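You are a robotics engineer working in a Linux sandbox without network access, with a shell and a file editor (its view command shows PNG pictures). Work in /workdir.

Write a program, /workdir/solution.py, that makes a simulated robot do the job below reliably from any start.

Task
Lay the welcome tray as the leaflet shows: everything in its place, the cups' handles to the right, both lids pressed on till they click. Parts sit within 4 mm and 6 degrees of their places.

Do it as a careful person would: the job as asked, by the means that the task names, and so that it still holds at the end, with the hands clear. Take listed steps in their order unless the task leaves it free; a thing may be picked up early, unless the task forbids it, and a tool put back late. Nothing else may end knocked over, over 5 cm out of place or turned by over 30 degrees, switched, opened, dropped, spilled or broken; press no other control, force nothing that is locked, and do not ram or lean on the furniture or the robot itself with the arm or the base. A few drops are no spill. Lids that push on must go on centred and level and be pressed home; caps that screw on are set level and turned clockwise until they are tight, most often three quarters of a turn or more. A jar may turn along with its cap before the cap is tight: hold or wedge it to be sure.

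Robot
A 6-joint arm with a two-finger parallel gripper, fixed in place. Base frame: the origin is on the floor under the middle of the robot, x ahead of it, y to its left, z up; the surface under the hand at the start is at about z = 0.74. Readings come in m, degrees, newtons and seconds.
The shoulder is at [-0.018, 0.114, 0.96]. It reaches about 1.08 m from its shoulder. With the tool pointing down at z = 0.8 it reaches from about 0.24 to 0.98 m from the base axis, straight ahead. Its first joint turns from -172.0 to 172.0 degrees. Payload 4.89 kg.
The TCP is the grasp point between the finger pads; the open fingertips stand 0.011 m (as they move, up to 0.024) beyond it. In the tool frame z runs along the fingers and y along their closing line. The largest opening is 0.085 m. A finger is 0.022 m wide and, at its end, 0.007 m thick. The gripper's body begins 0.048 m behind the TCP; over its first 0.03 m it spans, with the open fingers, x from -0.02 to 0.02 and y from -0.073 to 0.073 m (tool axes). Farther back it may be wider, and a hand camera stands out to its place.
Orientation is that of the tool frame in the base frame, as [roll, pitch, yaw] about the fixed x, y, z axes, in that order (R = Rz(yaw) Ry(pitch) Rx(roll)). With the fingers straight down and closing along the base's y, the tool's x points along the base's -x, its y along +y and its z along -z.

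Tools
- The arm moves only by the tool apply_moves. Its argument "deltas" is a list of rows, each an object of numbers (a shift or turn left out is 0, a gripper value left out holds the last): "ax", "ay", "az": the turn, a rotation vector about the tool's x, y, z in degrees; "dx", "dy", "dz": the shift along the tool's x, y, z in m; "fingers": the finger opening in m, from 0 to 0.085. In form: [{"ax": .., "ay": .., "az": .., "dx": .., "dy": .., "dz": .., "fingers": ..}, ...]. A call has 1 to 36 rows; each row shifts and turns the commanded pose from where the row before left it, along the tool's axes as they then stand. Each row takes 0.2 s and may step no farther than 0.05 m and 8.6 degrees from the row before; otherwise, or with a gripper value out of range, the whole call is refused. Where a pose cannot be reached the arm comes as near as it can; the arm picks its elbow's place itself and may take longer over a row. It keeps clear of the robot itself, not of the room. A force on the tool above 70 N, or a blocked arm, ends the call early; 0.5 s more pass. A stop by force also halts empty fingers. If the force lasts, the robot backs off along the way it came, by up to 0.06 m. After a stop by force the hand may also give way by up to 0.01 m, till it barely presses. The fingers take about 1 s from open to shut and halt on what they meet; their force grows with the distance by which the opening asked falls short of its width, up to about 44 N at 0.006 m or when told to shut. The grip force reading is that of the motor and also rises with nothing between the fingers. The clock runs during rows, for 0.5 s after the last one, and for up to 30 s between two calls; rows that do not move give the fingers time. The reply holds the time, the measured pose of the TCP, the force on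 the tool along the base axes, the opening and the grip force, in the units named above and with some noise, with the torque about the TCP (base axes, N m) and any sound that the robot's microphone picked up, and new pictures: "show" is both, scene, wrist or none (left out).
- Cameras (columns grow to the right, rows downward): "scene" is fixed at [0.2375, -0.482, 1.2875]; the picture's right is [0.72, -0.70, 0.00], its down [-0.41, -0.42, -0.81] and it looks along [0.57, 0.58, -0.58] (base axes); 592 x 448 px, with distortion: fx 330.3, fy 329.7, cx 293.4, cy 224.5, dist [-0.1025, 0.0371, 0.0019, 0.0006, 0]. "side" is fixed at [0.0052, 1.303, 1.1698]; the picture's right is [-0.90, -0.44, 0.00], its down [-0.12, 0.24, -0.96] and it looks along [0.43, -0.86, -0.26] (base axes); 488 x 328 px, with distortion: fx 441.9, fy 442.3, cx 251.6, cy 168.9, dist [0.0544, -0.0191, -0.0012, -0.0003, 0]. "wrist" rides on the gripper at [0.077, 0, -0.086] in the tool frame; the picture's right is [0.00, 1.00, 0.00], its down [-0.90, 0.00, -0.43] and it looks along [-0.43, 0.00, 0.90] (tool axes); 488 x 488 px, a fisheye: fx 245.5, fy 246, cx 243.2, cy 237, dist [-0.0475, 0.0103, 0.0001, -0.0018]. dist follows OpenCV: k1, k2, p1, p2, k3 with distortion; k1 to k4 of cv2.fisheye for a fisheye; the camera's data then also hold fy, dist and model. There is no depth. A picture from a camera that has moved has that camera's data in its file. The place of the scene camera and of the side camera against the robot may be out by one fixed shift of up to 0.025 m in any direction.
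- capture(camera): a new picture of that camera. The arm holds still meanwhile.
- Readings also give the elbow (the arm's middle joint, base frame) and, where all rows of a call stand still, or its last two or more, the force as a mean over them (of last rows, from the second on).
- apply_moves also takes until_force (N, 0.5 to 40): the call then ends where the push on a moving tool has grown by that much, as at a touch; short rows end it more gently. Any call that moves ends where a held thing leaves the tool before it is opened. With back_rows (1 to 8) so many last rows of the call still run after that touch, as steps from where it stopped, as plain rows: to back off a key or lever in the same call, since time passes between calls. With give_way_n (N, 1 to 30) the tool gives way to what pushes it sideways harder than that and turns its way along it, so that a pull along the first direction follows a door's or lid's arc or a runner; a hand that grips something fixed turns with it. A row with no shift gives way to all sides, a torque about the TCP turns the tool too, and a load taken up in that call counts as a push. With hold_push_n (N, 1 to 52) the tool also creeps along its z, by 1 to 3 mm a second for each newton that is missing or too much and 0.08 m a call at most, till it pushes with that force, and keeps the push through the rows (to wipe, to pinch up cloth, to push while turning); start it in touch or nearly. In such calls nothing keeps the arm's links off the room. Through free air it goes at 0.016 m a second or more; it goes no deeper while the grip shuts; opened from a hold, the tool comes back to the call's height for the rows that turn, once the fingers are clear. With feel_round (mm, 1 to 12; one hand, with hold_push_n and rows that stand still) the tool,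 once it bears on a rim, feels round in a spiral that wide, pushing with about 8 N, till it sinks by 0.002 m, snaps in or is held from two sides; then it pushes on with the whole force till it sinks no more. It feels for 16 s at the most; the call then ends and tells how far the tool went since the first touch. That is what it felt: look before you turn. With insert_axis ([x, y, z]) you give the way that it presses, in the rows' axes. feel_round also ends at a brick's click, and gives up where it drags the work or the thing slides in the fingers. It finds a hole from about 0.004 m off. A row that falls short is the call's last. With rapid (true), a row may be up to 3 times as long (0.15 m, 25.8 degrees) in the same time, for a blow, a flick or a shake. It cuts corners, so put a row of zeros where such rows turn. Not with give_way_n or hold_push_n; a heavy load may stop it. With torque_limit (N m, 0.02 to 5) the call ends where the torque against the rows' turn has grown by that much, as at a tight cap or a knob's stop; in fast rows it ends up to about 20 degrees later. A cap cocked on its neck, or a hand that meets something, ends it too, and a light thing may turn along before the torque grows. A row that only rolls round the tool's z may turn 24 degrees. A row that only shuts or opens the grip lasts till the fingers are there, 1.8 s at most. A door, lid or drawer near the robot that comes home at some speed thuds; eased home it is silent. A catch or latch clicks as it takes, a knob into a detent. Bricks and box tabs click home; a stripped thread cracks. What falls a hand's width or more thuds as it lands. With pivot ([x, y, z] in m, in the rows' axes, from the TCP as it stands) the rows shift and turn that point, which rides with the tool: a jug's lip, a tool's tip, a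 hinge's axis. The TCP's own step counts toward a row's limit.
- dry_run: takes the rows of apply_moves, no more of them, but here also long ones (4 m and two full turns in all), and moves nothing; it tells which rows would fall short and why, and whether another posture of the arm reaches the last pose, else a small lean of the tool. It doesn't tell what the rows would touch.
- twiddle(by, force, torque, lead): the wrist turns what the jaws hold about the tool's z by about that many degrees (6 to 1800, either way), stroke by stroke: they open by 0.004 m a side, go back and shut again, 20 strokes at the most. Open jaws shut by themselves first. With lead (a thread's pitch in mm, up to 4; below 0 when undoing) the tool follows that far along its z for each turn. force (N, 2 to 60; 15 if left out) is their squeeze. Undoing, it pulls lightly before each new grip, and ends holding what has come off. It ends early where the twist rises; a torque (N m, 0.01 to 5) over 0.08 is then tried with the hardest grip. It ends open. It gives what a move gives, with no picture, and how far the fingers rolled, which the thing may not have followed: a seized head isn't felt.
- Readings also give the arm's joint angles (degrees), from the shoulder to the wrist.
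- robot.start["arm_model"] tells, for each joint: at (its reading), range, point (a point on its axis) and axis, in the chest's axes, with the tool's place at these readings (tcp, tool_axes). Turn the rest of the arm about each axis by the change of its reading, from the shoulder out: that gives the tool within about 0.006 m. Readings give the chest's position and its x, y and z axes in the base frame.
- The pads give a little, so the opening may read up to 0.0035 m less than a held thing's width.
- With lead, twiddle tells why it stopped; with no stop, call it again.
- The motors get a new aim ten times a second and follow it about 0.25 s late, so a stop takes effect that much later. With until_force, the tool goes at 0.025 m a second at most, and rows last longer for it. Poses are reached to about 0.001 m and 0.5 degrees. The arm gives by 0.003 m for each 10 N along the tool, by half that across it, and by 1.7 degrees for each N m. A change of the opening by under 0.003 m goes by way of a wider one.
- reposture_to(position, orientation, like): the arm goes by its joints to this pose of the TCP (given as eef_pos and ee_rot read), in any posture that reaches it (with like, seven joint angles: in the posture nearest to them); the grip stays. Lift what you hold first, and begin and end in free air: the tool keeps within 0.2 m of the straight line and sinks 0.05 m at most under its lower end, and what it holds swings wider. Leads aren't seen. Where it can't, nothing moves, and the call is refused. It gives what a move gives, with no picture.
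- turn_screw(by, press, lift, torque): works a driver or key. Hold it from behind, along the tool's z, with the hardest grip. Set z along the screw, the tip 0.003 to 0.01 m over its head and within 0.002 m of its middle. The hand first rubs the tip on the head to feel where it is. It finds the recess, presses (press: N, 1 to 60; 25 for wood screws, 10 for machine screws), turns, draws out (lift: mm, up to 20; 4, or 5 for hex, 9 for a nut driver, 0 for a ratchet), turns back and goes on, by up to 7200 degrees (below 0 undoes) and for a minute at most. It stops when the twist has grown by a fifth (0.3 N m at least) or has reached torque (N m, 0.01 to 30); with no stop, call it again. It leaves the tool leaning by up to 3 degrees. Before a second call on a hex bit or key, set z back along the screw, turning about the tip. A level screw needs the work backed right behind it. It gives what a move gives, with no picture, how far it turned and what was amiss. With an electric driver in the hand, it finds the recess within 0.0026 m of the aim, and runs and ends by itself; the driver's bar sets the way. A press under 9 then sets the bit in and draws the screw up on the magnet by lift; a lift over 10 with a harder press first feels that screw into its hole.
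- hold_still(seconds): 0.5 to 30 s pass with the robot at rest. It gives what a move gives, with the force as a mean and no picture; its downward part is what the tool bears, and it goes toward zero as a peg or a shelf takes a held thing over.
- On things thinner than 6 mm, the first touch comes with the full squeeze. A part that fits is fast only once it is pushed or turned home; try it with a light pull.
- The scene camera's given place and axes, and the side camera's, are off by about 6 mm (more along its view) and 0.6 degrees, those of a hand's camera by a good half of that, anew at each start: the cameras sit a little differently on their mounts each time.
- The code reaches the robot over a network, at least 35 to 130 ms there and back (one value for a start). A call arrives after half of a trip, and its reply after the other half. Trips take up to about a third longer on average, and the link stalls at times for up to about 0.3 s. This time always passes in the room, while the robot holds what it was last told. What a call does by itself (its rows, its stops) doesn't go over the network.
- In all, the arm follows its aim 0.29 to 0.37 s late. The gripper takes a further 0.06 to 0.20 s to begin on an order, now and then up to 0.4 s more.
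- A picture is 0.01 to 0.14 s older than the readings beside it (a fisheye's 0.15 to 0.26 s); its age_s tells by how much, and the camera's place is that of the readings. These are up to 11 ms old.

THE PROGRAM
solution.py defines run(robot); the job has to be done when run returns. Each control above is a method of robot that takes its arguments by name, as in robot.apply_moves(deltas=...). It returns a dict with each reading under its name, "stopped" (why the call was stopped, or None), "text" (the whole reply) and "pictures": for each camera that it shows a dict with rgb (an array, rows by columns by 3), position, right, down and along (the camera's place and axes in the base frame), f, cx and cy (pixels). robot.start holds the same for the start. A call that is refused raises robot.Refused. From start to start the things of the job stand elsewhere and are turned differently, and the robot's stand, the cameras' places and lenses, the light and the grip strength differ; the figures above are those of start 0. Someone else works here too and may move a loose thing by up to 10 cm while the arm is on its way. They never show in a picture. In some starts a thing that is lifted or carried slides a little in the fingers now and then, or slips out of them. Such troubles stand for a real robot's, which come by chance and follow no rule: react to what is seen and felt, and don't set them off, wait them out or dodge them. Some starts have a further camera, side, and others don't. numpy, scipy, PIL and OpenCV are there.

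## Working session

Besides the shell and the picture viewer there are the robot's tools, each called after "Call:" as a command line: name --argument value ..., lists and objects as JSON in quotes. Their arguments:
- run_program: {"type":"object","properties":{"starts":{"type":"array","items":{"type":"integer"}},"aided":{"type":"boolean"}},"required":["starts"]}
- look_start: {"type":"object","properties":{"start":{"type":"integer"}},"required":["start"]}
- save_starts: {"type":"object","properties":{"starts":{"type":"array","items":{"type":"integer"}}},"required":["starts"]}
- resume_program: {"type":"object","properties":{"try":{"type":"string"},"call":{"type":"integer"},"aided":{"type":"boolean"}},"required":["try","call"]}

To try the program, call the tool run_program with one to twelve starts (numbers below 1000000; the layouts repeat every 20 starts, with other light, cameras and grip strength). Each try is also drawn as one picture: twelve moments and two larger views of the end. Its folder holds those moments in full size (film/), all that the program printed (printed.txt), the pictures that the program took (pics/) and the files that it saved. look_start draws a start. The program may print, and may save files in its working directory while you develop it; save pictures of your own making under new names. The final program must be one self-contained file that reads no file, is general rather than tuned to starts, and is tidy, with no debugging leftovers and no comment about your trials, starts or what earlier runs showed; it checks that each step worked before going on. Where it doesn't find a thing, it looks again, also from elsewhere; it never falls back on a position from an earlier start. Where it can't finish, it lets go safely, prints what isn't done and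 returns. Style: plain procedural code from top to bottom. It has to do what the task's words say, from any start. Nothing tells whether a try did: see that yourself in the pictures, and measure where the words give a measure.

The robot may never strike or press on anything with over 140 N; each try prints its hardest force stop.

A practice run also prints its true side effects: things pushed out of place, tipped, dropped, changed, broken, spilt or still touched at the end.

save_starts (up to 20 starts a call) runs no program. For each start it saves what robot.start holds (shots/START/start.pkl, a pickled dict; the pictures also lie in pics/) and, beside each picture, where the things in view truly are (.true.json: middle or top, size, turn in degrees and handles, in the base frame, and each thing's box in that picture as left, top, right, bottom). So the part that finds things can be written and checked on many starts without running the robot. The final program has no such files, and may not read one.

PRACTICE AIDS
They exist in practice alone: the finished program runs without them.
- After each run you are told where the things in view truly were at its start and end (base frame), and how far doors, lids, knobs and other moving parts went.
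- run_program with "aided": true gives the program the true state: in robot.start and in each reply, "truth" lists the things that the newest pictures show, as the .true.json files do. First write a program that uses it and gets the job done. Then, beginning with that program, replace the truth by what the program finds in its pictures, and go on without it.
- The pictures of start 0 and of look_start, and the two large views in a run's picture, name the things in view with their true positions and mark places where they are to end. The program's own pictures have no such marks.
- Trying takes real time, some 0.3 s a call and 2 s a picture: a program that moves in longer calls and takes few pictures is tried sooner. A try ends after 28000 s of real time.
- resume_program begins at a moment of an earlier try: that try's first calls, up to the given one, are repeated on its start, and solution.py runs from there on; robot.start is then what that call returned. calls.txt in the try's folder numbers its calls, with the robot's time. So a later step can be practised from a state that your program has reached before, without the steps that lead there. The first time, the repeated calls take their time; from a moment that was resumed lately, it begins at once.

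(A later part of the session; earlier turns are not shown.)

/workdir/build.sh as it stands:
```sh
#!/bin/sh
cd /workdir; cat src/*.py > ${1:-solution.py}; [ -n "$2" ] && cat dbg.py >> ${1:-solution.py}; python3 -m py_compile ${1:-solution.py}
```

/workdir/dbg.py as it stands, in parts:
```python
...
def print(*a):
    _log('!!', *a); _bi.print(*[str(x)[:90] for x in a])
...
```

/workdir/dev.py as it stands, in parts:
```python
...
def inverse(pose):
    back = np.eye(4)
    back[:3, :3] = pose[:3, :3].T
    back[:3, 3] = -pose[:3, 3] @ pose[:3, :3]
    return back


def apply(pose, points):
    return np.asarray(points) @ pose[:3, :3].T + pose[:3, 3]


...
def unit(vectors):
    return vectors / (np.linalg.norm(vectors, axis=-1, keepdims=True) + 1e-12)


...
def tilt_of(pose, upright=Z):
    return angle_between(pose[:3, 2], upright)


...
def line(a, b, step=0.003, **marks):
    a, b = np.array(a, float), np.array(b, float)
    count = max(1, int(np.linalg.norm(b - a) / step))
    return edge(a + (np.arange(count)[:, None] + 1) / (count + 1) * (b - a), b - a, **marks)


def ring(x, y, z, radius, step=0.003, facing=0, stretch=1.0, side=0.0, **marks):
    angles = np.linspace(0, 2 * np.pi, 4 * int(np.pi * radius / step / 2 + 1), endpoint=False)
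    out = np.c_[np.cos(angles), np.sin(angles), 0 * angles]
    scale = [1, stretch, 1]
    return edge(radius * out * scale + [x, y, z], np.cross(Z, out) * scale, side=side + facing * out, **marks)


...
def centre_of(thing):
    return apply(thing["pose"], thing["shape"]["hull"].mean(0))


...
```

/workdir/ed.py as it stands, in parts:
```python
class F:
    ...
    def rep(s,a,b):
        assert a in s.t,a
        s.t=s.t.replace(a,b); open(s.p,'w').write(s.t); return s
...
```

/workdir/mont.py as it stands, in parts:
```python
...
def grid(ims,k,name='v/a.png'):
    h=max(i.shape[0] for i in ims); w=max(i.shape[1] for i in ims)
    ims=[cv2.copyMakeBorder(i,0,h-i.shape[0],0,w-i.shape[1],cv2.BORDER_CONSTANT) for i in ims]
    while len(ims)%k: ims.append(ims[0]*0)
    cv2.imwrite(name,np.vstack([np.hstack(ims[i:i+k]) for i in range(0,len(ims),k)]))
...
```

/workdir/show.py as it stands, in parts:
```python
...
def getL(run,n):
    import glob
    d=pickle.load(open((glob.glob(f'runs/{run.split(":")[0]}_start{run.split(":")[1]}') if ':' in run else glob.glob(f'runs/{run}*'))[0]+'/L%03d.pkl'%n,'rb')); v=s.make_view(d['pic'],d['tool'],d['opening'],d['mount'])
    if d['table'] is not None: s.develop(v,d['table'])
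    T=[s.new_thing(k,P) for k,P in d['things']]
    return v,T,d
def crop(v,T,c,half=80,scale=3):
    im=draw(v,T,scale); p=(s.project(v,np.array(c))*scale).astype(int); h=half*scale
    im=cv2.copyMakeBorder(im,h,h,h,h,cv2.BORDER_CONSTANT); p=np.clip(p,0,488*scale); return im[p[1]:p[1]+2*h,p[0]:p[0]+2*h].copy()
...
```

```bash
cd /workdir && cat src/g_handle.py; cat dbg.py; cat ed.py
```

```text
# ---------------------------------------------------------------- keeping track

NUDGES = np.stack(np.meshgrid(np.arange(-20, 21, 2), np.arange(-20, 21, 2), [0]), -1).reshape(-1, 3) / 1000
SLIDES = np.stack(np.meshgrid(np.arange(-10, 11), [0], np.arange(-4, 17, 2)), -1).reshape(-1, 3) / 1000


def load_of(job, base):
    """The things that have been put on the base, or on those."""
    direct = [thing for thing in job["things"] if thing["base"] is base]
    return direct + [thing for carrier in direct for thing in load_of(job, carrier)]


def put_on(thing, base):
    thing["base"], thing["on base"] = base, inverse(base["pose"]) @ thing["pose"]


def carry_along(job, base):
    """Let the load follow the base."""
    for thing in load_of(job, base):
        thing["pose"] = thing["base"]["pose"] @ thing["on base"]


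def shows(view, thing, things):
    """Whether the view should show most of the thing from near by."""
    return np.linalg.norm(middle_of(thing) - view["eye"]) < 0.35 and share_in_sight(view, thing, things) > 0.6


def locate(job, thing, view):
    """Fit the thing to the view where it was, or near by if it shows clearly better there; gives the likeness."""
    things, before, tries = job["things"], thing["pose"], []
    if not upright(thing):
        fit(thing, [view], things, spread_of(0.0005, 0.0005, about_z=1), shift(*centre_of(thing)), (2, 1.5))
        return likeness(thing, [view], things)[0]
    scores = likeness(thing, [view], things, NUDGES)
    starts = [(before, 0), (shift(*NUDGES[np.argmax(scores - 3 * np.linalg.norm(NUDGES, axis=1))]) @ before, 0.06)]
    starts += [(before @ turn(Z, angle), 0.005) for angle in (-12, -8, -4, 4, 8, 12) if thing["kind"] == "cup"]
    for thing["pose"], cost in starts:
        fit_on_table(thing, [view], things)
        tries.append((likeness(thing, [view], things)[0] - cost, thing["pose"]))
    score, thing["pose"] = max(tries, key=lambda pair: pair[0])
    if score < PRESENT:
        score, thing["pose"] = scores[len(NUDGES) // 2], before
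    return score


def look_round(job, spot, height):
    """Pictures of the spot from four sides."""
    return [view for offset in ((0, 0.12), (-0.06, 0), (0, -0.12), (0.09, 0))
            for view in look_at(job, spot + offset, height)]


def find_again(job, thing):
    """Search ever wider round where the thing last was; it stays lost if it shows nowhere.

    The longer the search goes on, the less likeness will do. Much on the tray looks a little like a divider.
    """
    others = [other for other in all_but(job, [thing] + load_of(job, thing)) if not other["lost"]]
    last, best = centre_of(thing)[:2], dict(likeness=0.0)
    spots = sorted(table_spots(job, 0.2, 0.08), key=lambda spot: np.linalg.norm(spot - last))
    bar = CERTAIN + 0.06 * (thing["kind"] == "divider") + 0.03 * bool(thing["failed"])
    thing["lost"] = True
    set_fingers(job, WIDE)
    for count, spot in enumerate([last] + [spot for spot in spots if np.linalg.norm(spot - last) > 0.07], 1):
        check_time(job)
        found = thing
        for _ in range(2):
            found = search_fallen(found, look_round(job, spot, 0.225), others, spot)
            centred, spot = np.linalg.norm(centre_of(found)[:2] - spot) < 0.06, centre_of(found)[:2]
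            if centred or found["likeness"] < PRESENT:
                best = most_like([best, found])
                break
        if best["likeness"] > bar - min(0.015 * count, CERTAIN - LIKELY):
            thing.update(pose=best["pose"], home=best["pose"], lost=False)
            carry_along(job, thing)
            return
    thing["searches"] += 1


def review(job, view):
    """Bring the places of the loose things up to date; True if one had to be searched for."""
    things = job["things"]
    doubtful = [thing for thing in loose_things(job)
                if not thing["lost"] and shows(view, thing, things) and likeness(thing, [view], things)[0] < PRESENT]
    missed = [thing for thing in doubtful if locate(job, thing, view) < ABSENT]
    for thing in missed:
        thing["lost"] = True
    for thing in missed:
        find_again(job, thing)
    return bool(missed)


def follow_tray(job, view):
    """Fit the tray and its load to the view; False if it was gone and has been found elsewhere."""
    tray, before = job["tray"], job["tray"]["pose"]
    fit(tray, [view], job["things"], spread_of(0.002, 0.002, about_z=0.5))
    there = likeness(tray, [view], job["things"])[0] > TRAY_SEEN
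    if not there:
        others = all_but(job, [tray] + load_of(job, tray))
        found = search("tray", look_round(job, before[:2, 3], 0.33), others, before[:2, 3], 0.2)
        if found["likeness"] < TRAY_SEEN:
            tray["pose"] = before
            raise Setback("the tray was not found")
        tray["pose"] = found["pose"]
    carry_along(job, tray)
    return there or np.abs(tray["pose"] - before).max() < 0.002


def fit_in_hand(job, view):
    """Find whether and how the held thing has slid between the pads."""
    thing, things, tool = job["held"], job["things"], job["tool"]
    pads, start = tool @ shift(z=fingertip(job["reading"]["opening"]) - 0.006), thing["pose"]
    best, tries = (likeness(thing, [view], things)[0] + 0.03, start), []
    for tilt in range(-36, 37, 3):
        thing["pose"] = pads @ turn(Y, tilt) @ inverse(pads) @ start
        shifts, costs = SLIDES @ tool[:3, :3].T, np.abs(SLIDES) @ [6, 0, 3] + 0.004 * abs(tilt)
        scores = likeness(thing, [view], things, shifts) - costs
        tries.append((scores.max(), tilt, costs[scores.argmax()], shift(*shifts[scores.argmax()]) @ thing["pose"]))
    for _, _, cost, thing["pose"] in sorted(tries)[-3:]:
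        fit(thing, [view], things, spread_of(0.001, 0.0003, 0.002, 0.5, 2, 2), pads, (3, 2, 1.5))
        best = max(best, (likeness(thing, [view], things)[0] - cost, thing["pose"]), key=lambda pair: pair[0])
    thing["pose"], job["in hand"] = best[1], inverse(tool) @ best[1]


# ---------------------------------------------------------------- choosing a grasp

MOST_LEAN = 62


def backed(tool, distance):
    """The tool pose drawn back by the steepest way that is square to the closing line."""
    return shift(*distance * unit(Z - tool[2, 1] * tool[:3, 1])) @ tool


def awkwardness(tool):
    """The cost of a tool pose: it is best pointing down, shutting level and with its last joint in mid range."""
    tilt = tilt_of(tool, -Z)
    return tilt / 16 + (tilt / 53) ** 4 + 5 * abs(tool[2, 1]) + (roll_of(tool) / 180) ** 2


def grasp_room(tool, width, opening, solids, own):
    """The room that the hand has on its way down to the tool pose and while it shuts; -1 if out of reach."""
    way_down = [backed(tool, distance) for distance in (0, 0.012, 0.03, 0.06, 0.1)]
    if not (reachable(tool) and reachable(way_down[-1])):
        return -1.0
    room = clearance([tool], hand_balls(width), solids)
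    return room if room < 0 else min(room, clearance(way_down, hand_balls(opening), solids + own))


def tightness(room):
    return max(0, 0.0045 - room) / 0.002 if room > 0.001 else np.inf


def plan_grasp(job, thing, holds, goals_for):
    """The best of the holds that suits both where the thing is and one of the goals for that grasp, or None."""
    solids, own = obstacles(job, [thing] + load_of(job, thing)), solids_of([thing])
    holds = [(one, thing["pose"] @ one["grasp"]) for one in holds]
    holds = [(one["cost"] + awkwardness(tool) + 2 * sum(one["grasp"] is grasp for grasp in thing["failed"]), one, tool)
             for one, tool in holds if tilt_of(tool, -Z) < MOST_LEAN and abs(tool[2, 1]) < 0.72]
    best, at_goal = dict(cost=np.inf), {}
    for cost, one, tool in sorted(holds, key=lambda entry: entry[0]):
        if cost >= best["cost"]:
            break
        grasp, width, tool = one["grasp"], one["width"], raised(tool, 0.002 if one["probe"] else 0)
        openings = width + np.array([0.005, 0.009, 0.016])
        room, opening = max((grasp_room(tool, width, opening, solids, own), opening) for opening in openings)
        cost += tightness(room)
        for goal_cost, goal in goals_for(grasp) if cost < best["cost"] else []:
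            if cost + goal_cost >= best["cost"]:
                break
            tool = goal @ grasp
            total, key = cost + goal_cost + awkwardness(tool), (width, *np.round(tool.ravel(), 4))
            if total < best["cost"] and tilt_of(tool, -Z) < MOST_LEAN:
                if key not in at_goal:
                    at_goal[key] = grasp_room(tool, width, width + 0.009, solids, solids_of([dict(thing, pose=goal)]))
                if total + tightness(at_goal[key]) < best["cost"]:
                    best = dict(one, cost=total + tightness(at_goal[key]), goal=goal, opening=opening)
    return best if "goal" in best else None


def free_spots(job, thing):
    """A few spots of bare table for the thing, well apart from each other; the best first."""
    spots = np.insert(table_spots(job, 0.02, 0), 2, TABLE, axis=1)
    room = distance_to(solids_of(all_but(job, [thing])), spots) - thing["shape"]["size"] / 2
    reach = np.linalg.norm(spots - SHOULDER, axis=1)
    cost = np.linalg.norm(spots - centre_of(thing), axis=1) / 2 + np.abs(reach - 0.6) - 5 * np.minimum(room, 0.09)
    chosen = []
    for spot in spots[room > 0.025][np.argsort(cost[room > 0.025])]:
        if len(chosen) < 4 and all(np.linalg.norm(spot - other) > 0.08 for other in chosen):
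            chosen.append(spot)
    return chosen


def rests_for(thing, grasp, spots, tray):
    """Cost and pose for each way to set the thing down from the grasp.

    Best is upright and turned like the tray. Else it is left lying or upside down, pointing at the robot,
    so that the hand can lean to it.
    """
    shape, is_spoon, rests = thing["shape"], thing["kind"] == "spoon", []
    centre, length = shape["hull"].mean(0), Y if is_spoon else Z
    hands = [(DOWN @ turn(Y, lean), 0.002) for lean in LEANS if abs(lean) < MOST_LEAN]
    hands += [(DOWN @ turn(X, roll), 0.008) for roll in (-35, 35) if is_spoon]
    for hand, drop in hands:
        pose = hand @ inverse(grasp)
        pose = on_table(thing, shift(*-apply(pose, centre)) @ pose)
        tilt, height = min(tilt_of(pose @ twin) for twin in shape["twins"]), apply(pose, centre)[2] - TABLE
        righted, lying = tilt < shape["rights"], abs(wrap(4 * tilt)) < 4 and height < centre[2] + 0.008
        elsewhere = [spot for spot in spots if lying and np.linalg.norm(spot - centre_of(thing)) > 0.06]
        for rank, spot in enumerate(spots if righted else elsewhere):
            for rest in [shift(*spot[:2], drop) @ turn(Z, yaw) @ pose for yaw in range(0, 360, 45)]:
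                if righted:
                    extra = 2 * (shape["period"] == 360) * (1 - rest[:3, 0] @ tray["pose"][:3, 0])
                else:
                    extra = 28 + 200 * height + 4 * unit(spot - SHOULDER) @ rest[:3, :3] @ length
                rests.append((tilt / 6 + rank / 2 + extra, rest))
    return sorted(rests, key=lambda rest: rest[0])


def plan_rest(job, thing, holds):
    spots = free_spots(job, thing)
    return plan_grasp(job, thing, holds, lambda grasp: rests_for(thing, grasp, spots, job["tray"]))


# ---------------------------------------------------------------- picking and placing

PECKS = np.array([(0.8, 0, 0), (-0.8, 0, 0), (0, 0.8, 0), (0, -0.8, 0), (1.7, 0, 0), (-1.7, 0, 0)]) / 1000


def close_look(job, tool, width):
    """A picture of what is at the tool pose: from over it, from beside a thin thing, upright if the pose leans."""
    for view in look_at(job, tool[:2, 3], 0.21) if tilt_of(tool, -Z) > 31 else []:
        return view
    travel(job, raised(tool, max(0.06, TABLE + 0.125 - tool[2, 3])) @ shift(y=0.035 if width < 0.008 else 0))
    return look(job)


def go_down_on(job, tool, plan):
    """Bring the open fingers round the thing; False if they touch something before they are there."""
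    if tilt_of(tool, -Z) > 31:
        travel(job, backed(tool, 0.06))
    free = (move(job, [backed(tool, job["tool"][2, 3] - tool[2, 3])], 0.02)
            and all(move(job, [backed(tool, distance)], 0.01, until_force=5) for distance in (0.006, 0)))
    reached = free or np.linalg.norm((job["tool"] - tool)[:3, 3]) < 0.003
    if reached and plan["probe"]:
        advance = fingertip(plan["width"]) - fingertip(plan["opening"])
        touched = not move(job, [backed(tool, -0.004 - advance)], 0.001, until_force=3)
        move(job, [job["tool"] @ shift(z=-advance) if touched else tool])
    return reached


def lies_farther_along(job, thing, view):
    """Whether the gripped thing shows clearly better when it is shifted along the pads."""
    shifts = np.outer(np.arange(-0.076, 0.077, 0.002), unit(np.cross(job["tool"][:3, 1], Z)))
    others = all_but(job, [thing])
    scores = [likeness(dict(thing, pose=shift(*by) @ thing["pose"]), [view], others)[0] for by in shifts]
    return max(scores) > max(PRESENT, likeness(thing, [view], others)[0] + 0.1)


def pick(job, thing, plan):
    """Look at the thing closely, go down on it and take it."""
    width, places = plan["width"], [other["pose"] for other in job["things"]]
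    job["grip"] = width
    set_fingers(job, plan["opening"])
    view = close_look(job, thing["pose"] @ plan["grasp"], width)
    thing["lost"] = locate(job, thing, view) < PRESENT
    if thing["lost"] or review(job, view):
        raise Setback("something has been moved")
    if max(np.linalg.norm((other["pose"] - pose)[:3, 3]) for other, pose in zip(job["things"], places)) > 0.005:
        raise Setback("something has shifted")
    tool = thing["pose"] @ plan["grasp"]
    reached = go_down_on(job, tool, plan)
    if reached:
        set_fingers(job, width - (0.0045 if thing["kind"] == "milk" or "pack" in thing["kind"] else 0.008))
    if not reached or not -0.0025 < job["reading"]["opening"] - width < (0.0025 if upright(thing) else 0.005):
        thing["failed"].append(plan["grasp"])
        thing["lost"] = True
        raise Setback("the fingers missed it" if reached else "the hand touched something")
    along_pads = to_twist(inverse(job["tool"]) @ tool) * [1, 0, 1, 0, 1, 0]
    thing["pose"] = job["tool"] @ from_twist(along_pads) @ inverse(plan["grasp"])
    view, across = look(job), shift(*thing["pose"][:3, 3]) @ turn(Z, heading(tool[:3, 1]))
    fit(thing, [view], job["things"], spread_of(0.001, 0.0004, about_z=1 if thing["shape"]["period"] else 0), across)
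    thing["lost"] = lies_farther_along(job, thing, view)
    if thing["lost"]:
        raise Setback("it is not in the fingers as it should be")
    thing["home"], thing["base"] = thing["pose"], None
    job["held"], job["in hand"], job["grip"] = thing, inverse(job["tool"]) @ thing["pose"], job["reading"]["opening"]


def let_go(job):
    """Loosen the grip so that the thing settles, open the fingers a little more and go up."""
    job["held"], width = None, max(job["reading"]["opening"], job["grip"])
    set_fingers(job, width + 0.003, width + 0.009)
    move(job, [backed(job["aim"], max(0.0, TABLE + 0.135 - job["tool"][2, 3]))], 0.02)


def lower(job, seat, depth, leads):
    """Line up over the seat at the leads above its mouth, try the mouth lightly, and go down till the thing bears."""
    legs = [(depth + lead, 0.004, 4) for lead in leads] + [(depth - 0.002, 0.001, 3), (-0.008, 0.004, 5)]
    for height, pace, force in legs:
        if not move(job, [raised(seat, height)], pace, until_force=force):
            break


def press_home(job, seat, depth, clicks):
    """Whether the held thing has sunk into its seat; one that clicks is pressed till it does."""
    above = job["tool"][2, 3] - seat[2, 3]
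    if not clicks:
        return above < min(depth / 2, 0.006)
    for force in (20, 35):
        if above < 0.7 * depth and (force == 20 or not job["heard"]):
            move(job, [raised(job["tool"], -0.016)], 0.002, until_force=force)
    return job["heard"]


def insert(job, seat, depth, clicks, attempt):
    """Lower the held thing into its seat; in later attempts also a little to its sides, and then by feel."""
    job["heard"] = False
    lower(job, seat, depth, (0.015, 0.004))
    home = press_home(job, seat, depth, clicks)
    for peck in PECKS if attempt > 0 else []:
        if not home:
            move(job, [raised(job["tool"], 0.003)], 0.003)
            lower(job, shift(*job["held"]["pose"][:3, :3] @ peck) @ seat, depth, [0.003])
            home = press_home(job, seat, depth, clicks)
    if attempt > 1 and not home:
        down = (-job["tool"][2, :3]).tolist()
        send(job, [{"dz": 0.0}] * 30, hold_push_n=8, feel_round=2 * attempt - 1, insert_axis=down)
        home = press_home(job, seat, depth, clicks)
    return home


def place(job, goal, depth, base=None):
    """Carry the held thing over the goal, lower it by the depth of the fit and let go; gives the tool's pose there."""
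    thing, on_base = job["held"], inverse(base["pose"]) @ goal if base else None
    edge_on = thing["kind"] == "divider" and job["grip"] < 0.008
    for attempt in range(4 if base and not edge_on else 2):
        goal = base["pose"] @ on_base if base else goal
        travel(job, raised(goal @ inverse(job["in hand"]), depth + 0.02))
        view = look(job)
        if base and not follow_tray(job, view):
            continue
        if not edge_on:
            fit_in_hand(job, view)
        if base and base is not job["tray"]:
            fit(base, [view], job["things"], spread_of(0.001, 0.001, about_z=0.5 if base["shape"]["period"] else 0))
            put_on(base, job["tray"])
        seat = (base["pose"] @ on_base if base else goal) @ inverse(job["in hand"])
        if insert(job, seat, depth, bool(base) and thing["kind"] == "lid", attempt if base else 0):
            thing["pose"] = thing["home"] = seat @ job["in hand"]
            carry_along(job, thing)
            let_go(job)
            return seat
        move(job, [raised(job["tool"], 0.008), raised(seat, depth + 0.02)], 0.01)
    raise Setback("it did not go in")


def set_aside(job, thing):
    """Put the thing on bare table, as upright as the hand can turn it in one go; False if there is no way."""
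    plan = plan_rest(job, thing, thing["shape"]["holds"])
    if plan:
        pick(job, thing, plan)
        place(job, plan["goal"], 0.016)
        thing["failed"] = []
        find_again(job, thing)
    return bool(plan)




# ================================================================ development only
import pickle as _pk, time as _tm, builtins as _bi, traceback as _tb
_N = dict(look=0, call=0)
def _log(*a):
    with open('log.txt', 'a') as f: _bi.print(*a, file=f)
def print(*a):
    _log('!!', *a); _bi.print(*[str(x)[:90] for x in a])
def _mm(v): return np.round(np.asarray(v) * 1000, 1).tolist()
def _tw(a, b):
    t = to_twist(inverse(a) @ b); return '%s %s' % (_mm(t[:3]), np.round(np.degrees(t[3:]), 1).tolist())
def _wrap(name, after, before=lambda *a, **k: None):
    f = globals()[name]
    def g(*a, **k):
        b = before(*a, **k); t0 = _tm.process_time(); r = f(*a, **k); _N['dt'] = _tm.process_time() - t0; after(r, b, *a, **k); return r
    globals()[name] = g
def _reading(r, b, job, x):
    _N['call'] += 1
    snd = [l for l in x['text'].split('\n') if l.startswith(('heard', 'felt', 'feel'))]
    st = x['stopped'] or ''
    if st or snd or b != bool(job['held']) or abs(x['opening'] - _N.get('op', 0)) > .001 and x['grasp_force'] > 3:
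        _log('    #%d t%.0f' % (_N['call'] - 1, x['clock']), x['eef_pos'], 'F', x['wrist_force'], 'op', x['opening'], x['grasp_force'], '|', 'touch' if 'as much as was asked' in st else st[:200], *snd, 'LOST' if b != bool(job['held']) else '')
    _N['op'] = x['opening']
_take = take_reading
def take_reading(job, x):
    b = bool(job['held'])
    try: _take(job, x)
    finally: _reading(None, b, job, x)
_wrap('send', lambda r, b, job, rows, **o: 'feel_round' in o and _log('    FEEL', job['reading']['eef_pos'], job['reading']['text'].split('\n')[-1][:250]))
def _look(v, b, job):
    _N['look'] += 1
    _pk.dump(dict(pic=job['reading']['pictures']['wrist'], opening=job['reading']['opening'], mount=job['mount'], table=job['table'], tool=job['tool'], call=_N['call'] - 1, truth=job['reading'].get('truth'),
                  things=[(t['kind'], t['pose']) for t in job['things']], held=[i for i, t in enumerate(job['things']) if t is job['held']]), open('L%03d.pkl' % _N['look'], 'wb'))
_wrap('look', _look)
_wrap('take_stock', lambda r, b, job: _log('stock #%d' % (_N['call'] - 1), ' '.join('%s%.0f' % (t['kind'][:2], 100 * t.get('likeness', 0)) for t in job['things']), _tw(np.eye(4), job['mount'])))
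_wrap('locate', lambda r, b, job, t, v: _log('  L%d locate ' % _N['look'], t['kind'], '%.2f' % r, _tw(b, t['pose']), 'at', _mm(t['pose'][:3, 3])), lambda job, t, v: t['pose'])
def _truth(job, t):
    word = t['kind'].split()[0]; h = t['shape']['hull']; c = apply(t['pose'], (h.min(0) + h.max(0)) / 2)
    near = [x for x in job['reading'].get('truth') or [] if isinstance(x, dict) and word in x['name'] and 'stand' not in x['name'] and 'centre' in x]
    if not near: return ''
    x = min(near, key=lambda x: np.linalg.norm(x['centre'] - c)); return 'truth err %s tilt %s' % (_mm(c - x['centre']), x.get('tilt'))
_wrap('find_again', lambda r, b, job, t: _log('  L%d FOUND' % _N['look'], not t['lost'], t['kind'], 'tilt %.0f' % tilt_of(t['pose']), _mm(centre_of(t)), 'moved', _mm(centre_of(t) - b), _truth(job, t)), lambda job, t: centre_of(t))
_wrap('search_fallen', lambda r, b, t, V, T, mid: _log('    L%d search' % _N['look'], t['kind'], len(V), _mm(mid), '%.2f tilt %.0f' % (r['likeness'], tilt_of(r['pose'])), _mm(centre_of(r)), '%.0fs' % _N['dt']))
_wrap('set_aside', lambda *a: None, lambda job, t: _log(' ASIDE', t['kind'], '#%d' % (_N['call'] - 1)))
_wrap('follow_tray', lambda r, b, job, v: _log('  L%d tray %.2f' % (_N['look'], likeness(job['tray'], [v], job['things'])[0]), _tw(b, job['tray']['pose'])), lambda job, v: job['tray']['pose'])
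_wrap('fit_in_hand', lambda r, b, job, v, *a: _log('  L%d in hand %.2f>%.2f' % (_N['look'], b[1], likeness(job['held'], [v], job['things'])[0]), '' if b[0] is job['held']['pose'] else 'SLID ' + _tw(b[0], job['held']['pose'])), lambda job, v, *a: (job['held']['pose'], likeness(job['held'], [v], job['things'])[0]))
def _plan(r, b, job, t, goals, *a):
    if not r: return _log('  NO PLAN', t['kind'], '%.0fs' % _N['dt'])
    _log('  plan cost %.1f lean %.0f>%.0f rolls %.0f %.0f tilt %.0f>%.0f at' % (r['cost'], tilt_of(t['pose'] @ r['grasp'], -Z), tilt_of(r['goal'] @ r['grasp'], -Z), roll_of(t['pose'] @ r['grasp']), roll_of(r['goal'] @ r['grasp']), tilt_of(t['pose']), tilt_of(r['goal'])), _mm(r['grasp'][:3, 3]), 'w %.3f open %.3f' % (r['width'], r['opening']), 'from', _mm(t['pose'][:3, 3]), '%.0fs' % _N['dt'])
_wrap('plan_grasp', _plan)
_wrap('try_step', lambda *a, **k: None, lambda job, *a: _log('STEP', a[0]['kind'], '#%d t%.0f' % (_N['call'] - 1, job['reading']['clock'])))
_wrap('check_tray', lambda *a, **k: None, lambda job, *a: _log('CHECK', '#%d t%.0f' % (_N['call'] - 1, job['reading']['clock'])))
_wrap('press_home', lambda r, b, job, seat, depth, clicks: _log('  home', r, 'off seat', _mm((job['tool'] - seat)[:3, 3])))
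_wrap('inspect', lambda r, b, job, step: _log('  inspect', step['done'], _tw(goal_of(step), step['thing']['pose'])))
_wrap('move', lambda r, b, job, stops, pace=0, **o: o.get('until_force') == 3 and job['held'] and _log('    mouth', r, _mm((job['tool'] - stops[-1])[:3, 3])))
_run = run
def run(robot):
    try: _run(robot); _log('END calls', _N['call'], 'looks', _N['look'], 'cpu %.0f' % _tm.process_time())
    except Exception: _log(_tb.format_exc()); raise
TIME_LIMIT = 2300
class F:
    def __init__(s,name): s.p='/workdir/src/'+name+'.py'; s.t=open(s.p).read()
    def rep(s,a,b):
        assert a in s.t,a
        s.t=s.t.replace(a,b); open(s.p,'w').write(s.t); return s
    def between(s,a,b,new):
        i=s.t.index(a); j=s.t.index(b,i) if b else len(s.t)
        s.t=s.t[:i]+new+s.t[j:]; open(s.p,'w').write(s.t); return s
    def fn(s,name,new):
        i=s.t.index('def %s('%name); j=s.t.index('\n\n\n',i) if '\n\n\n' in s.t[i:] else len(s.t.rstrip())
        s.t=s.t[:i]+new.strip('\n')+s.t[j:] if new else s.t[:i]+s.t[j+3:]; open(s.p,'w').write(s.t); return s
```

```bash
cd /workdir && for f in t63.py t64.py t62.py t61.py show.py lg.py; do echo "#### $f"; cat $f; done; ls runs runs/022* | head -60; nproc; free -g
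```

```text
#### t63.py
from t61 import *
def work2(c):
    V,th,O,d=setup(c)
    try: T2=getL(c[0],c[1]+1)[1]
    except FileNotFoundError: return None
    i=[k for k,(kk,P) in enumerate(d['things']) if P is th['pose']][0]; P=T2[i]['pose']; f=dict(th,pose=P)
    if c[2] in('divider','spoon','rack'): return None
    H=f['shape']['hull'][:,2].max()
    a=s.settled(th,P,V,O); b=s.most_like(s.settled(th,P@s.shift(z=H)@s.turn(ax,180),V,O) for ax in (s.X,s.Y))
    return c[2],'tilt %3.0f'%s.tilt_of(P),'%.2f flipped %.2f margin %.2f'%(a['likeness'],b['likeness'],a['likeness']-b['likeness']),c[0],c[1]
if __name__=='__main__':
    for r in sorted(x for x in mp.Pool(2).map(work2,list(cases(sys.argv[1],sys.argv[2:]))) if x): print(*r)
#### t64.py
from show import *
v,T,d=getL('022:43',83); held=T[d['held'][0]]; tool=d['tool']; held['pose']=s.raised(held['pose'],-.036)
job=dict(things=T,held=None)
for t in T:
    if np.linalg.norm(t['pose'][:2,3]-T[0]['pose'][:2,3])<.2: t['base']=T[0]
for z in (.779,.82,.875,.94,1.0,1.05):
    p=s.raised(tool,z-tool[2,3]); c,side,inw=s.wrist_of(p[:3,3],p[:3,2])
    print(z,s.reachable(p),s.reachable(p,.008),'stretch %.3f'%np.linalg.norm(c+.0997*inw-.1333*side-s.SHOULDER),'roll %.0f'%s.roll_of(p),'side %.2f'%(side@p[:3,2]),'clear %.3f'%s.clearance([p],s.hand_balls(.085),s.obstacles(job)),p[:3,2].round(2))
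print(T[1]['kind'],T[1]['pose'][:3,3])
#### t62.py
from show import *
for r,n,k in (('021:29',20,'rack'),('021:29',13,'rack'),('020:12',46,'divider'),('020:5',38,'divider'),('020:16',146,'cup'),('020:10',114,'sugar canister')):
    v,T,d=getL(r,n); t=min([t for t in T if t['kind']==k],key=lambda t:np.linalg.norm(s.centre_of(t)-d['tool'][:3,3]))
    print(r,n,k,s.lies_farther_along(dict(things=T,tool=d['tool']),t,v))
#### t61.py
"""replay the last search of each FOUND: t61.py kindregex RUN..."""
from show import *
import glob,re,multiprocessing as mp
def cases(pat,runs):
    for f in sorted(sum((glob.glob(f'runs/{k.split(":")[0]}_start{k.split(":")[1] if ":" in k else "*"}/log.txt') for k in runs),[])):
        run=f[5:8]+':'+f.split('start')[1].split('/')[0]; txt=open(f).read()
        for m in re.finditer(r'L(\d+) search ([a-z ]+) (\d) (\[[^\]]*\]) (\S+) tilt (\d+)[^\n]*\n  L\d+ FOUND True [^\[]*(\[[^\]]*\]) moved (\[[^\]]*\])',txt):
            if re.search(pat,m[2]): yield run,int(m[1]),m[2],int(m[3]),np.array(eval(m[4]))/1e3,m[5],m[6],(np.array(eval(m[7]))-eval(m[8]))/1e3
def setup(c):
    run,n,kind,k,mid,like,tilt,last=c
    V=[getL(run,i)[0] for i in range(n-k+1,n+1)]; v,T,d=getL(run,n)
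    th=min([t for t in T if t['kind']==kind],key=lambda t:np.linalg.norm(s.centre_of(t)-last))
    return V,th,[t for t in T if t is not th],d
def work(c):
    V,th,O,d=setup(c); f=s.search_fallen(th,V,O,c[4]); h=f['shape']['hull']; cen=s.apply(f['pose'],(h.min(0)+h.max(0))/2)
    near=[x for x in d['truth'] or [] if c[2].split()[0] in x['name'] and 'stand' not in x['name']]
    x=min(near,key=lambda x:np.linalg.norm(x['centre']-cen)) if near else None
    return '%s L%d %s was %s/%s now %.2f/%.0f roll %.0f'%(c[0],c[1],c[2],c[5],c[6],f['likeness'],s.tilt_of(f['pose']),np.degrees(np.arcsin(f['pose'][2,0]))),(cen*1e3).round(),x and (((cen-x['centre'])*1e3).round(),x.get('tilt'),x.get('foot_top_z'))
if __name__=='__main__':
    for r in mp.Pool(2).imap(work,list(cases(sys.argv[1],sys.argv[2:]))): print(*r,flush=True)
#### show.py
import dev as s, numpy as np, pickle, cv2, sys
from mont import grid
from t_cal import draw
def getL(run,n):
    import glob
    d=pickle.load(open((glob.glob(f'runs/{run.split(":")[0]}_start{run.split(":")[1]}') if ':' in run else glob.glob(f'runs/{run}*'))[0]+'/L%03d.pkl'%n,'rb')); v=s.make_view(d['pic'],d['tool'],d['opening'],d['mount'])
    if d['table'] is not None: s.develop(v,d['table'])
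    T=[s.new_thing(k,P) for k,P in d['things']]
    return v,T,d
def crop(v,T,c,half=80,scale=3):
    im=draw(v,T,scale); p=(s.project(v,np.array(c))*scale).astype(int); h=half*scale
    im=cv2.copyMakeBorder(im,h,h,h,h,cv2.BORDER_CONSTANT); p=np.clip(p,0,488*scale); return im[p[1]:p[1]+2*h,p[0]:p[0]+2*h].copy()
if __name__=='__main__':
    ims=[]
    for a in sys.argv[2:]:
        v,T,d=getL(sys.argv[1],int(a.rstrip('zr')))
        im=crop(v,T,s.apply(d['tool'],[0,0,.04])) if 'z' in a else draw(v,[] if 'r' in a else T,1)[:400].copy()
        cv2.putText(im,a,(5,15),0,.5,(0,0,255)); ims.append(im)
    grid(ims,3)
#### lg.py
import sys,re
run,st=sys.argv[1].split(':'); a=int(sys.argv[2]) if len(sys.argv)>2 else 0; b=int(sys.argv[3]) if len(sys.argv)>3 else 99999
full=len(sys.argv)>4
for i,l in enumerate(open(f'runs/{run}_start{st}/log.txt')):
    if not a<=i<b: continue
    if not full and (re.match(r'    #|    mouth|  L\d+ tray|  home True|    L\d+ search',l) or ('in hand' in l and 'SLID' not in l) or (' locate ' in l and float(re.search(r' (\d\.\d\d) ',l).group(1))>.5)): continue
    l=re.sub(r'(\d{2,})\.\d\b',r'\1',l.rstrip()).replace('-0.0,','0,').replace('0.0,','0,').replace(', ',',')
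    l=re.sub(r' rolls \S+ \S+','',l).replace('plan cost','plan').replace('  ',' ')
    print(i,l[:150])
runs:
003_start0
004_start0
005_start0
006_start0
007_start0
008_start0
008_start1
008_start2
008_start3
008_start4
008_start5
008_start6
008_start7
008_start8
008_start9
009_start10
009_start11
009_start12
009_start13
009_start14
009_start15
009_start16
009_start17
009_start18
009_start19
010_start0
011_start0
012_start0
013_start0
013_start1
013_start2
013_start3
013_start4
013_start5
013_start6
013_start7
013_start8
013_start9
014_start10
014_start11
014_start12
014_start13
014_start14
014_start15
014_start16
014_start5
014_start8
014_start9
015_start0
015_start1
015_start12
015_start13
015_start17
015_start18
015_start19
015_start2
015_start3
015_start4
015_start6
2
               total        used        free      shared  buff/cache   available
Mem:               3           0           3           0           0           3
Swap:              0           0           0
```

```bash
cd /workdir && export OMP_NUM_THREADS=1 OPENBLAS_NUM_THREADS=1 && ./build.sh dev.py && python3 lg.py 022:43 | tail -50; python3 t64.py
```

```text
267 CHECK #518 t988
268 !! spoon: there is no clear way
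269 STEP spoon #523 t997
270  plan 1.9 lean 7>7 tilt 0>0 at [0,-28,23] w 0.012 open 0.028 from [532,-647,750] 1s
271 !! spoon: there is no clear way
272 STEP spoon #529 t1009
273  plan 1.9 lean 7>7 tilt 0>0 at [0,-28,23] w 0.012 open 0.028 from [532,-647,750] 1s
274 !! spoon: there is no clear way
275 STEP spoon #535 t1021
276  plan 0.2 lean 0>0 tilt 0>0 at [0,-21,24] w 0.012 open 0.028 from [532,-691,750] 0s
277 !! spoon: there is no clear way
278 STEP spoon #541 t1032
279  plan 0.2 lean 0>0 tilt 0>0 at [0,-21,24] w 0.012 open 0.028 from [532,-691,750] 0s
280 !! spoon: there is no clear way
281 CHECK #547 t1044
282 !! spoon: there is no clear way
283 STEP spoon #552 t1052
284  plan 0.2 lean 0>0 tilt 0>0 at [0,-21,24] w 0.012 open 0.028 from [532,-691,750] 0s
285 !! spoon: there is no clear way
286 STEP spoon #558 t1063
287  plan 0.2 lean 0>0 tilt 0>0 at [0,-21,24] w 0.012 open 0.028 from [532,-691,750] 0s
288 !! spoon: there is no clear way
289 CHECK #564 t1074
290 !! spoon: there is no clear way
291 STEP spoon #569 t1083
292  plan 0.2 lean 0>0 tilt 0>0 at [0,-21,24] w 0.012 open 0.028 from [532,-691,750] 0s
293 !! spoon: there is no clear way
294 STEP spoon #575 t1095
295  plan 0.2 lean 0>0 tilt 0>0 at [0,-21,24] w 0.012 open 0.028 from [532,-691,750] 0s
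296 !! spoon: there is no clear way
297 CHECK #581 t1106
298 !! spoon: there is no clear way
299 STEP spoon #586 t1114
300  plan 0.2 lean 0>0 tilt 0>0 at [0,-21,24] w 0.012 open 0.028 from [532,-691,750] 0s
301 !! spoon: there is no clear way
302 STEP spoon #592 t1125
303  plan 0.2 lean 0>0 tilt 0>0 at [0,-21,24] w 0.012 open 0.028 from [532,-691,750] 0s
304 !! spoon: there is no clear way
305 CHECK #598 t1136
306 !! spoon: there is no clear way
307 STEP spoon #603 t1144
308  plan 0.2 lean 0>0 tilt 0>0 at [0,-21,24] w 0.012 open 0.028 from [532,-691,750] 0s
309 !! spoon: there is no clear way
310 STEP spoon #609 t1155
311  plan 0.2 lean 0>0 tilt 0>0 at [0,-21,24] w 0.012 open 0.028 from [532,-691,750] 0s
312 !! spoon: there is no clear way
313 CHECK #615 t1166
314 !! Giving up: there is no clear way
315 !! Not done: cup,spoon,spoon
316 END calls 619 looks 83 cpu 197
0.779 True True stretch 0.784 roll -5 side -0.08 clear 0.012 [-0.71  0.   -0.71]
0.82 True True stretch 0.788 roll -5 side -0.08 clear 0.026 [-0.71  0.   -0.71]
0.875 True True stretch 0.797 roll -5 side -0.08 clear 0.072 [-0.71  0.   -0.71]
0.94 False False stretch 0.812 roll -5 side -0.08 clear 0.105 [-0.71  0.   -0.71]
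1.0 False False stretch 0.830 roll -5 side -0.08 clear 0.136 [-0.71  0.   -0.71]
1.05 False False stretch 0.849 roll -5 side -0.08 clear 0.136 [-0.71  0.   -0.71]
leaflet [ 0.9378427  -0.29591006  0.74      ]
```

```bash
cd /workdir && python3 lg.py 022:43 | grep -n "no clear" | head -2; python3 lg.py 022:43 165 215
```

```text
60:212 !! cup: there is no clear way
62:214 !! cup: there is no clear way
165  plan 0.3 lean 0>0 tilt 0>0 at [0,0,35] w 0.037 open 0.053 from [861,15,740] 0s
175  inspect True [-0.4,0.4,0.0] [0,0,0.0]
176 STEP cup #311 t585
177  plan 4.1 lean 23>22 tilt 0>0 at [1.9,0,58] w 0.059 open 0.075 from [738,-677,740] 1s
187  inspect True [0.3,0,-0.0] [0,0,-0.3]
188 STEP cup #331 t625
189  plan 3.6 lean 23>22 tilt 0>0 at [-1.4,-1.4,58] w 0.059 open 0.075 from [836,-571,740] 1s
200  L80 FOUND True cup tilt 179 [571,-336,786] moved [-0.7,-0.4,1.6]
201  inspect False [-1.0,-0.9,74] [-179,0.1,-1.4]
202 STEP cup #361 t679
203  NO PLAN cup 0s
204  ASIDE cup #361
205  plan 51 lean 46>45 tilt 179>90 at [-3.2,5.5,27] w 0.059 open 0.075 from [571,-330,822] 9s
208  L83 in hand 0.62>0.72 SLID [-1.2,2.1,1.2] [4.9,2.7,0.1]
212 !! cup: there is no clear way
213 CHECK #387 t756
214 !! cup: there is no clear way
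```

```bash
cd /workdir && export OMP_NUM_THREADS=1 OPENBLAS_NUM_THREADS=1 && time python3 t63.py cup 020 021 022; python3 show.py 022:43 77r 78r 79r 80r 76 76r
```

```text
cup tilt   0 0.68 flipped 0.61 margin 0.08 020:5 155
cup tilt   0 0.69 flipped 0.61 margin 0.09 022:39 103
cup tilt   0 0.73 flipped 0.64 margin 0.08 020:16 151
cup tilt   0 0.74 flipped 0.64 margin 0.11 020:9 97
cup tilt   0 0.74 flipped 0.64 margin 0.11 022:41 150
cup tilt   0 0.75 flipped 0.66 margin 0.09 022:41 127
cup tilt   0 0.76 flipped 0.64 margin 0.12 020:19 123
cup tilt   0 0.78 flipped 0.65 margin 0.13 022:34 89
cup tilt   0 0.78 flipped 0.66 margin 0.12 020:16 87
cup tilt   0 0.79 flipped 0.64 margin 0.15 020:19 134
cup tilt   0 0.79 flipped 0.67 margin 0.13 020:10 178
cup tilt   0 0.80 flipped 0.68 margin 0.13 020:18 161
cup tilt  89 0.71 flipped 0.51 margin 0.20 022:41 119
cup tilt  89 0.71 flipped 0.53 margin 0.18 022:41 143
cup tilt  89 0.74 flipped 0.64 margin 0.10 020:5 148
cup tilt  89 0.77 flipped 0.51 margin 0.26 020:16 144
cup tilt  90 0.73 flipped 0.49 margin 0.24 022:39 95
cup tilt  90 0.75 flipped 0.60 margin 0.15 020:19 116
cup tilt  90 0.77 flipped 0.40 margin 0.37 020:5 141
cup tilt 179 0.66 flipped 0.59 margin 0.07 022:43 80
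cup tilt 180 0.68 flipped 0.63 margin 0.05 022:39 88
cup tilt 180 0.68 flipped 0.64 margin 0.04 022:41 112
cup tilt 180 0.68 flipped 0.64 margin 0.04 022:41 135
real	0m5.870s
user	0m10.265s
sys	0m0.415s
```

View /workdir/v/a.png

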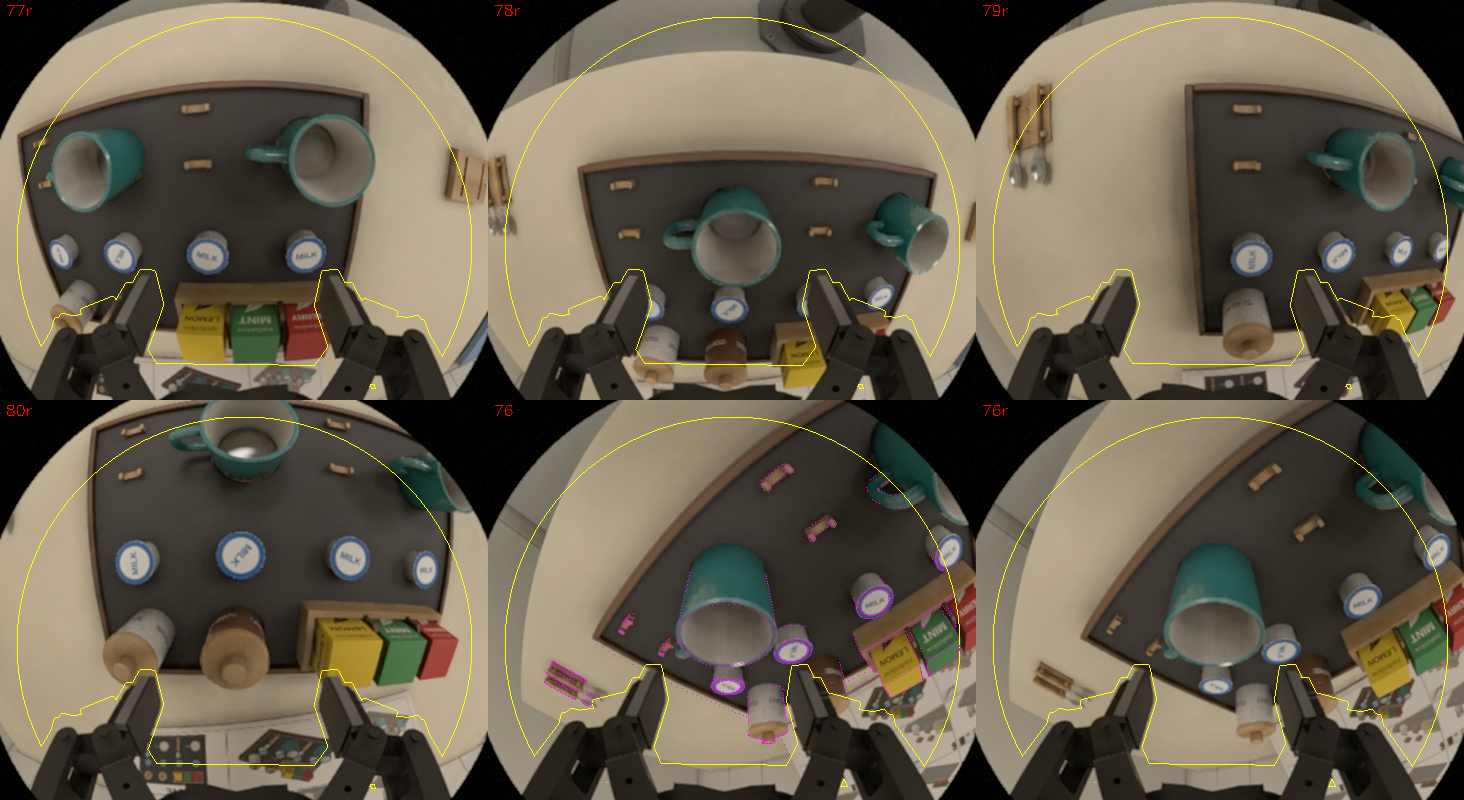

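```bash
cd /workdir && export OMP_NUM_THREADS=1 OPENBLAS_NUM_THREADS=1 && cat > t65.py <<'E'
from show import *
import glob
out=[]
for run,n in (('020:5',141),('020:5',148),('020:16',144),('020:19',116),('022:41',119),('022:41',143),('022:39',95)):
    T2=getL(run,n+1)[1]; cup=[t for t in T2 if t['kind']=='cup' and s.tilt_of(t['pose'])>60]
    if not cup: continue
    cup=cup[0]
    for i in range(n-3,n+2):
        v,T,d=getL(run,i); e=s.unit(s.apply(s.inverse(cup['pose']),v['eye']))
        out.append((e[2],run,i,crop(v,[],s.centre_of(cup),60,3)))
out.sort(key=lambda x:x[0]); print([(round(a,2),b,c) for a,b,c,_ in out[:6]])
grid([o[3] for o in out[:4]],4)
E
python3 t65.py
```

```text
[(np.float64(-0.71), '022:41', 120), (np.float64(-0.48), '020:5', 139), (np.float64(-0.48), '020:5', 140), (np.float64(-0.44), '020:5', 141), (np.float64(-0.36), '020:5', 138), (np.float64(-0.31), '020:16', 143)]
```

View /workdir/v/a.png

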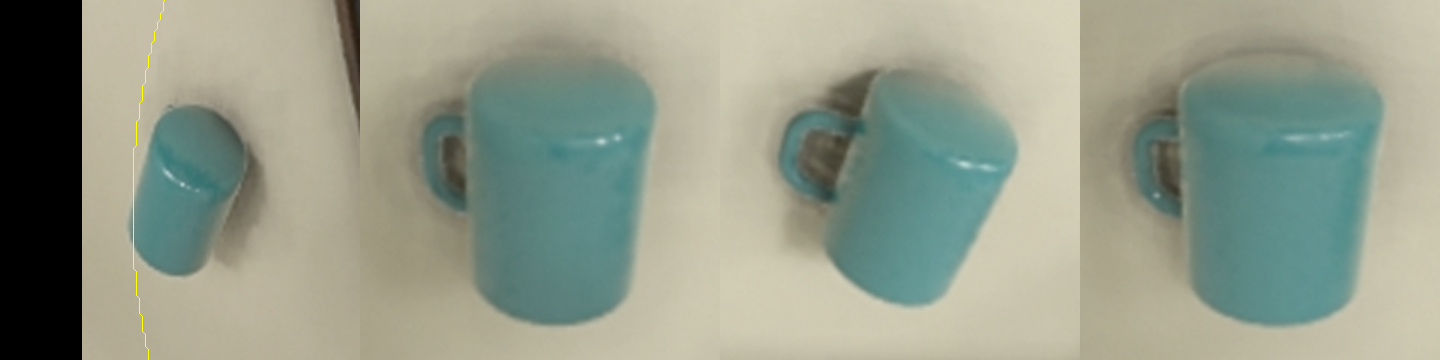

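```bash
cd /workdir && export OMP_NUM_THREADS=1 OPENBLAS_NUM_THREADS=1 && cp -r src src_022 && PYTHONPATH=. python3 - <<'E'
from ed import F
F('b_models').rep("""ring(0, 0, 0.072, 0.0283, 0.012),
                *[line(a, b, 0.002)""","""ring(0, 0, 0.072, 0.0283, 0.012),
                ring(0, 0, 0, 0.018, 0.005), *[line(a, b, 0.002)""")
F('c_vision').rep('''"glaze": [((-0.08, 0.08, -0.6), (0.04, 0.04, 0.4))],''','''"glaze": [((-0.08, 0.08, -0.6), (0.04, 0.04, 0.4)), ((0.0, 0.03, -0.75), (0.035, 0.035, 0.3))],''')
E
./build.sh dev.py; python3 t63.py cup 020 021 022; python3 t61.py cup 022 020
```

```text
cup tilt   0 0.77 flipped 0.56 margin 0.22 022:39 103
cup tilt   0 0.78 flipped 0.56 margin 0.22 020:5 155
cup tilt   0 0.78 flipped 0.61 margin 0.17 020:19 123
cup tilt   0 0.79 flipped 0.59 margin 0.20 020:16 151
cup tilt   0 0.79 flipped 0.59 margin 0.20 022:41 150
cup tilt   0 0.80 flipped 0.61 margin 0.19 020:16 87
cup tilt   0 0.80 flipped 0.61 margin 0.20 022:41 127
cup tilt   0 0.80 flipped 0.62 margin 0.18 020:10 178
cup tilt   0 0.80 flipped 0.62 margin 0.18 022:34 89
cup tilt   0 0.81 flipped 0.59 margin 0.22 020:9 97
cup tilt   0 0.81 flipped 0.61 margin 0.19 020:19 134
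cup tilt   0 0.82 flipped 0.64 margin 0.17 020:18 161
cup tilt  89 0.74 flipped 0.62 margin 0.12 020:5 148
cup tilt  89 0.76 flipped 0.50 margin 0.26 022:41 119
cup tilt  89 0.76 flipped 0.52 margin 0.24 022:41 143
cup tilt  89 0.77 flipped 0.55 margin 0.22 020:16 144
cup tilt  90 0.74 flipped 0.48 margin 0.25 022:39 95
cup tilt  90 0.74 flipped 0.57 margin 0.17 020:19 116
cup tilt  90 0.76 flipped 0.40 margin 0.37 020:5 141
cup tilt 179 0.59 flipped 0.71 margin -0.12 022:43 80
cup tilt 180 0.61 flipped 0.72 margin -0.11 022:39 88
cup tilt 180 0.61 flipped 0.72 margin -0.11 022:41 112
cup tilt 180 0.61 flipped 0.72 margin -0.11 022:41 135
020:10 L178 cup was 0.77/0 now 0.80/0 roll -0 [ 828. -160.  776.] (array([ 0., -0.,  0.]), 0, [0.74, 0.812])
020:16 L87 cup was 0.76/0 now 0.80/0 roll 0 [ 609. -251.  776.] (array([-1.,  0.,  0.]), 0, [0.74, 0.812])
020:16 L144 cup was 0.75/89 now 0.77/89 roll -30 [ 690. -197.  762.] (array([-0.,  0., -1.]), 89, [0.715, 0.81])
020:16 L151 cup was 0.71/0 now 0.79/0 roll 0 [ 715. -227.  776.] (array([0., 0., 0.]), 0, [0.74, 0.812])
020:18 L161 cup was 0.79/0 now 0.82/0 roll -0 [ 807. -300.  776.] (array([0., 1., 0.]), 0, [0.74, 0.812])
020:19 L116 cup was 0.74/90 now 0.74/90 roll -30 [ 591. -155.  762.] (array([-0., -0., -1.]), 89, [0.715, 0.81])
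020:19 L123 cup was 0.73/0 now 0.78/0 roll 0 [ 640. -183.  776.] (array([0., 0., 0.]), 0, [0.74, 0.812])
020:19 L134 cup was 0.76/0 now 0.80/0 roll 0 [ 785. -168.  776.] (array([-0.,  1.,  0.]), 0, [0.74, 0.812])
020:5 L141 cup was 0.76/90 now 0.77/90 roll -30 [1017. -272.  762.] (array([ 2., -0., -1.]), 89, [0.715, 0.81])
020:5 L148 cup was 0.71/89 now 0.74/89 roll -29 [ 786. -176.  762.] (array([-0.,  1., -1.]), 90, [0.715, 0.81])
020:5 L155 cup was 0.67/0 now 0.78/0 roll 0 [ 775. -180.  776.] (array([1., 0., 0.]), 0, [0.74, 0.812])
020:9 L97 cup was 0.73/0 now 0.81/0 roll 0 [ 773. -408.  776.] (array([-1.,  1.,  0.]), 0, [0.74, 0.812])
022:34 L89 cup was 0.77/0 now 0.80/0 roll 0 [ 698. -105.  776.] None
022:39 L88 cup was 0.68/180 now 0.72/0 roll 0 [504. 224. 784.] None
022:39 L95 cup was 0.74/90 now 0.74/90 roll -29 [403. 375. 762.] None
022:39 L103 cup was 0.69/0 now 0.77/0 roll 0 [400. 393. 776.] None
022:41 L112 cup was 0.68/180 now 0.72/0 roll 0 [507.   4. 784.] None
022:41 L119 cup was 0.71/89 now 0.77/90 roll -29 [ 669. -272.  762.] None
022:41 L127 cup was 0.75/0 now 0.80/0 roll 0 [ 674. -275.  776.] None
022:41 L135 cup was 0.68/180 now 0.72/0 roll 0 [505.   3. 784.] None
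022:41 L143 cup was 0.71/89 now 0.76/89 roll -29 [ 670. -271.  762.] None
022:41 L150 cup was 0.74/0 now 0.79/0 roll 0 [ 673. -275.  776.] None
022:43 L80 cup was 0.66/179 now 0.71/0 roll 0 [ 571. -344.  784.] None
```

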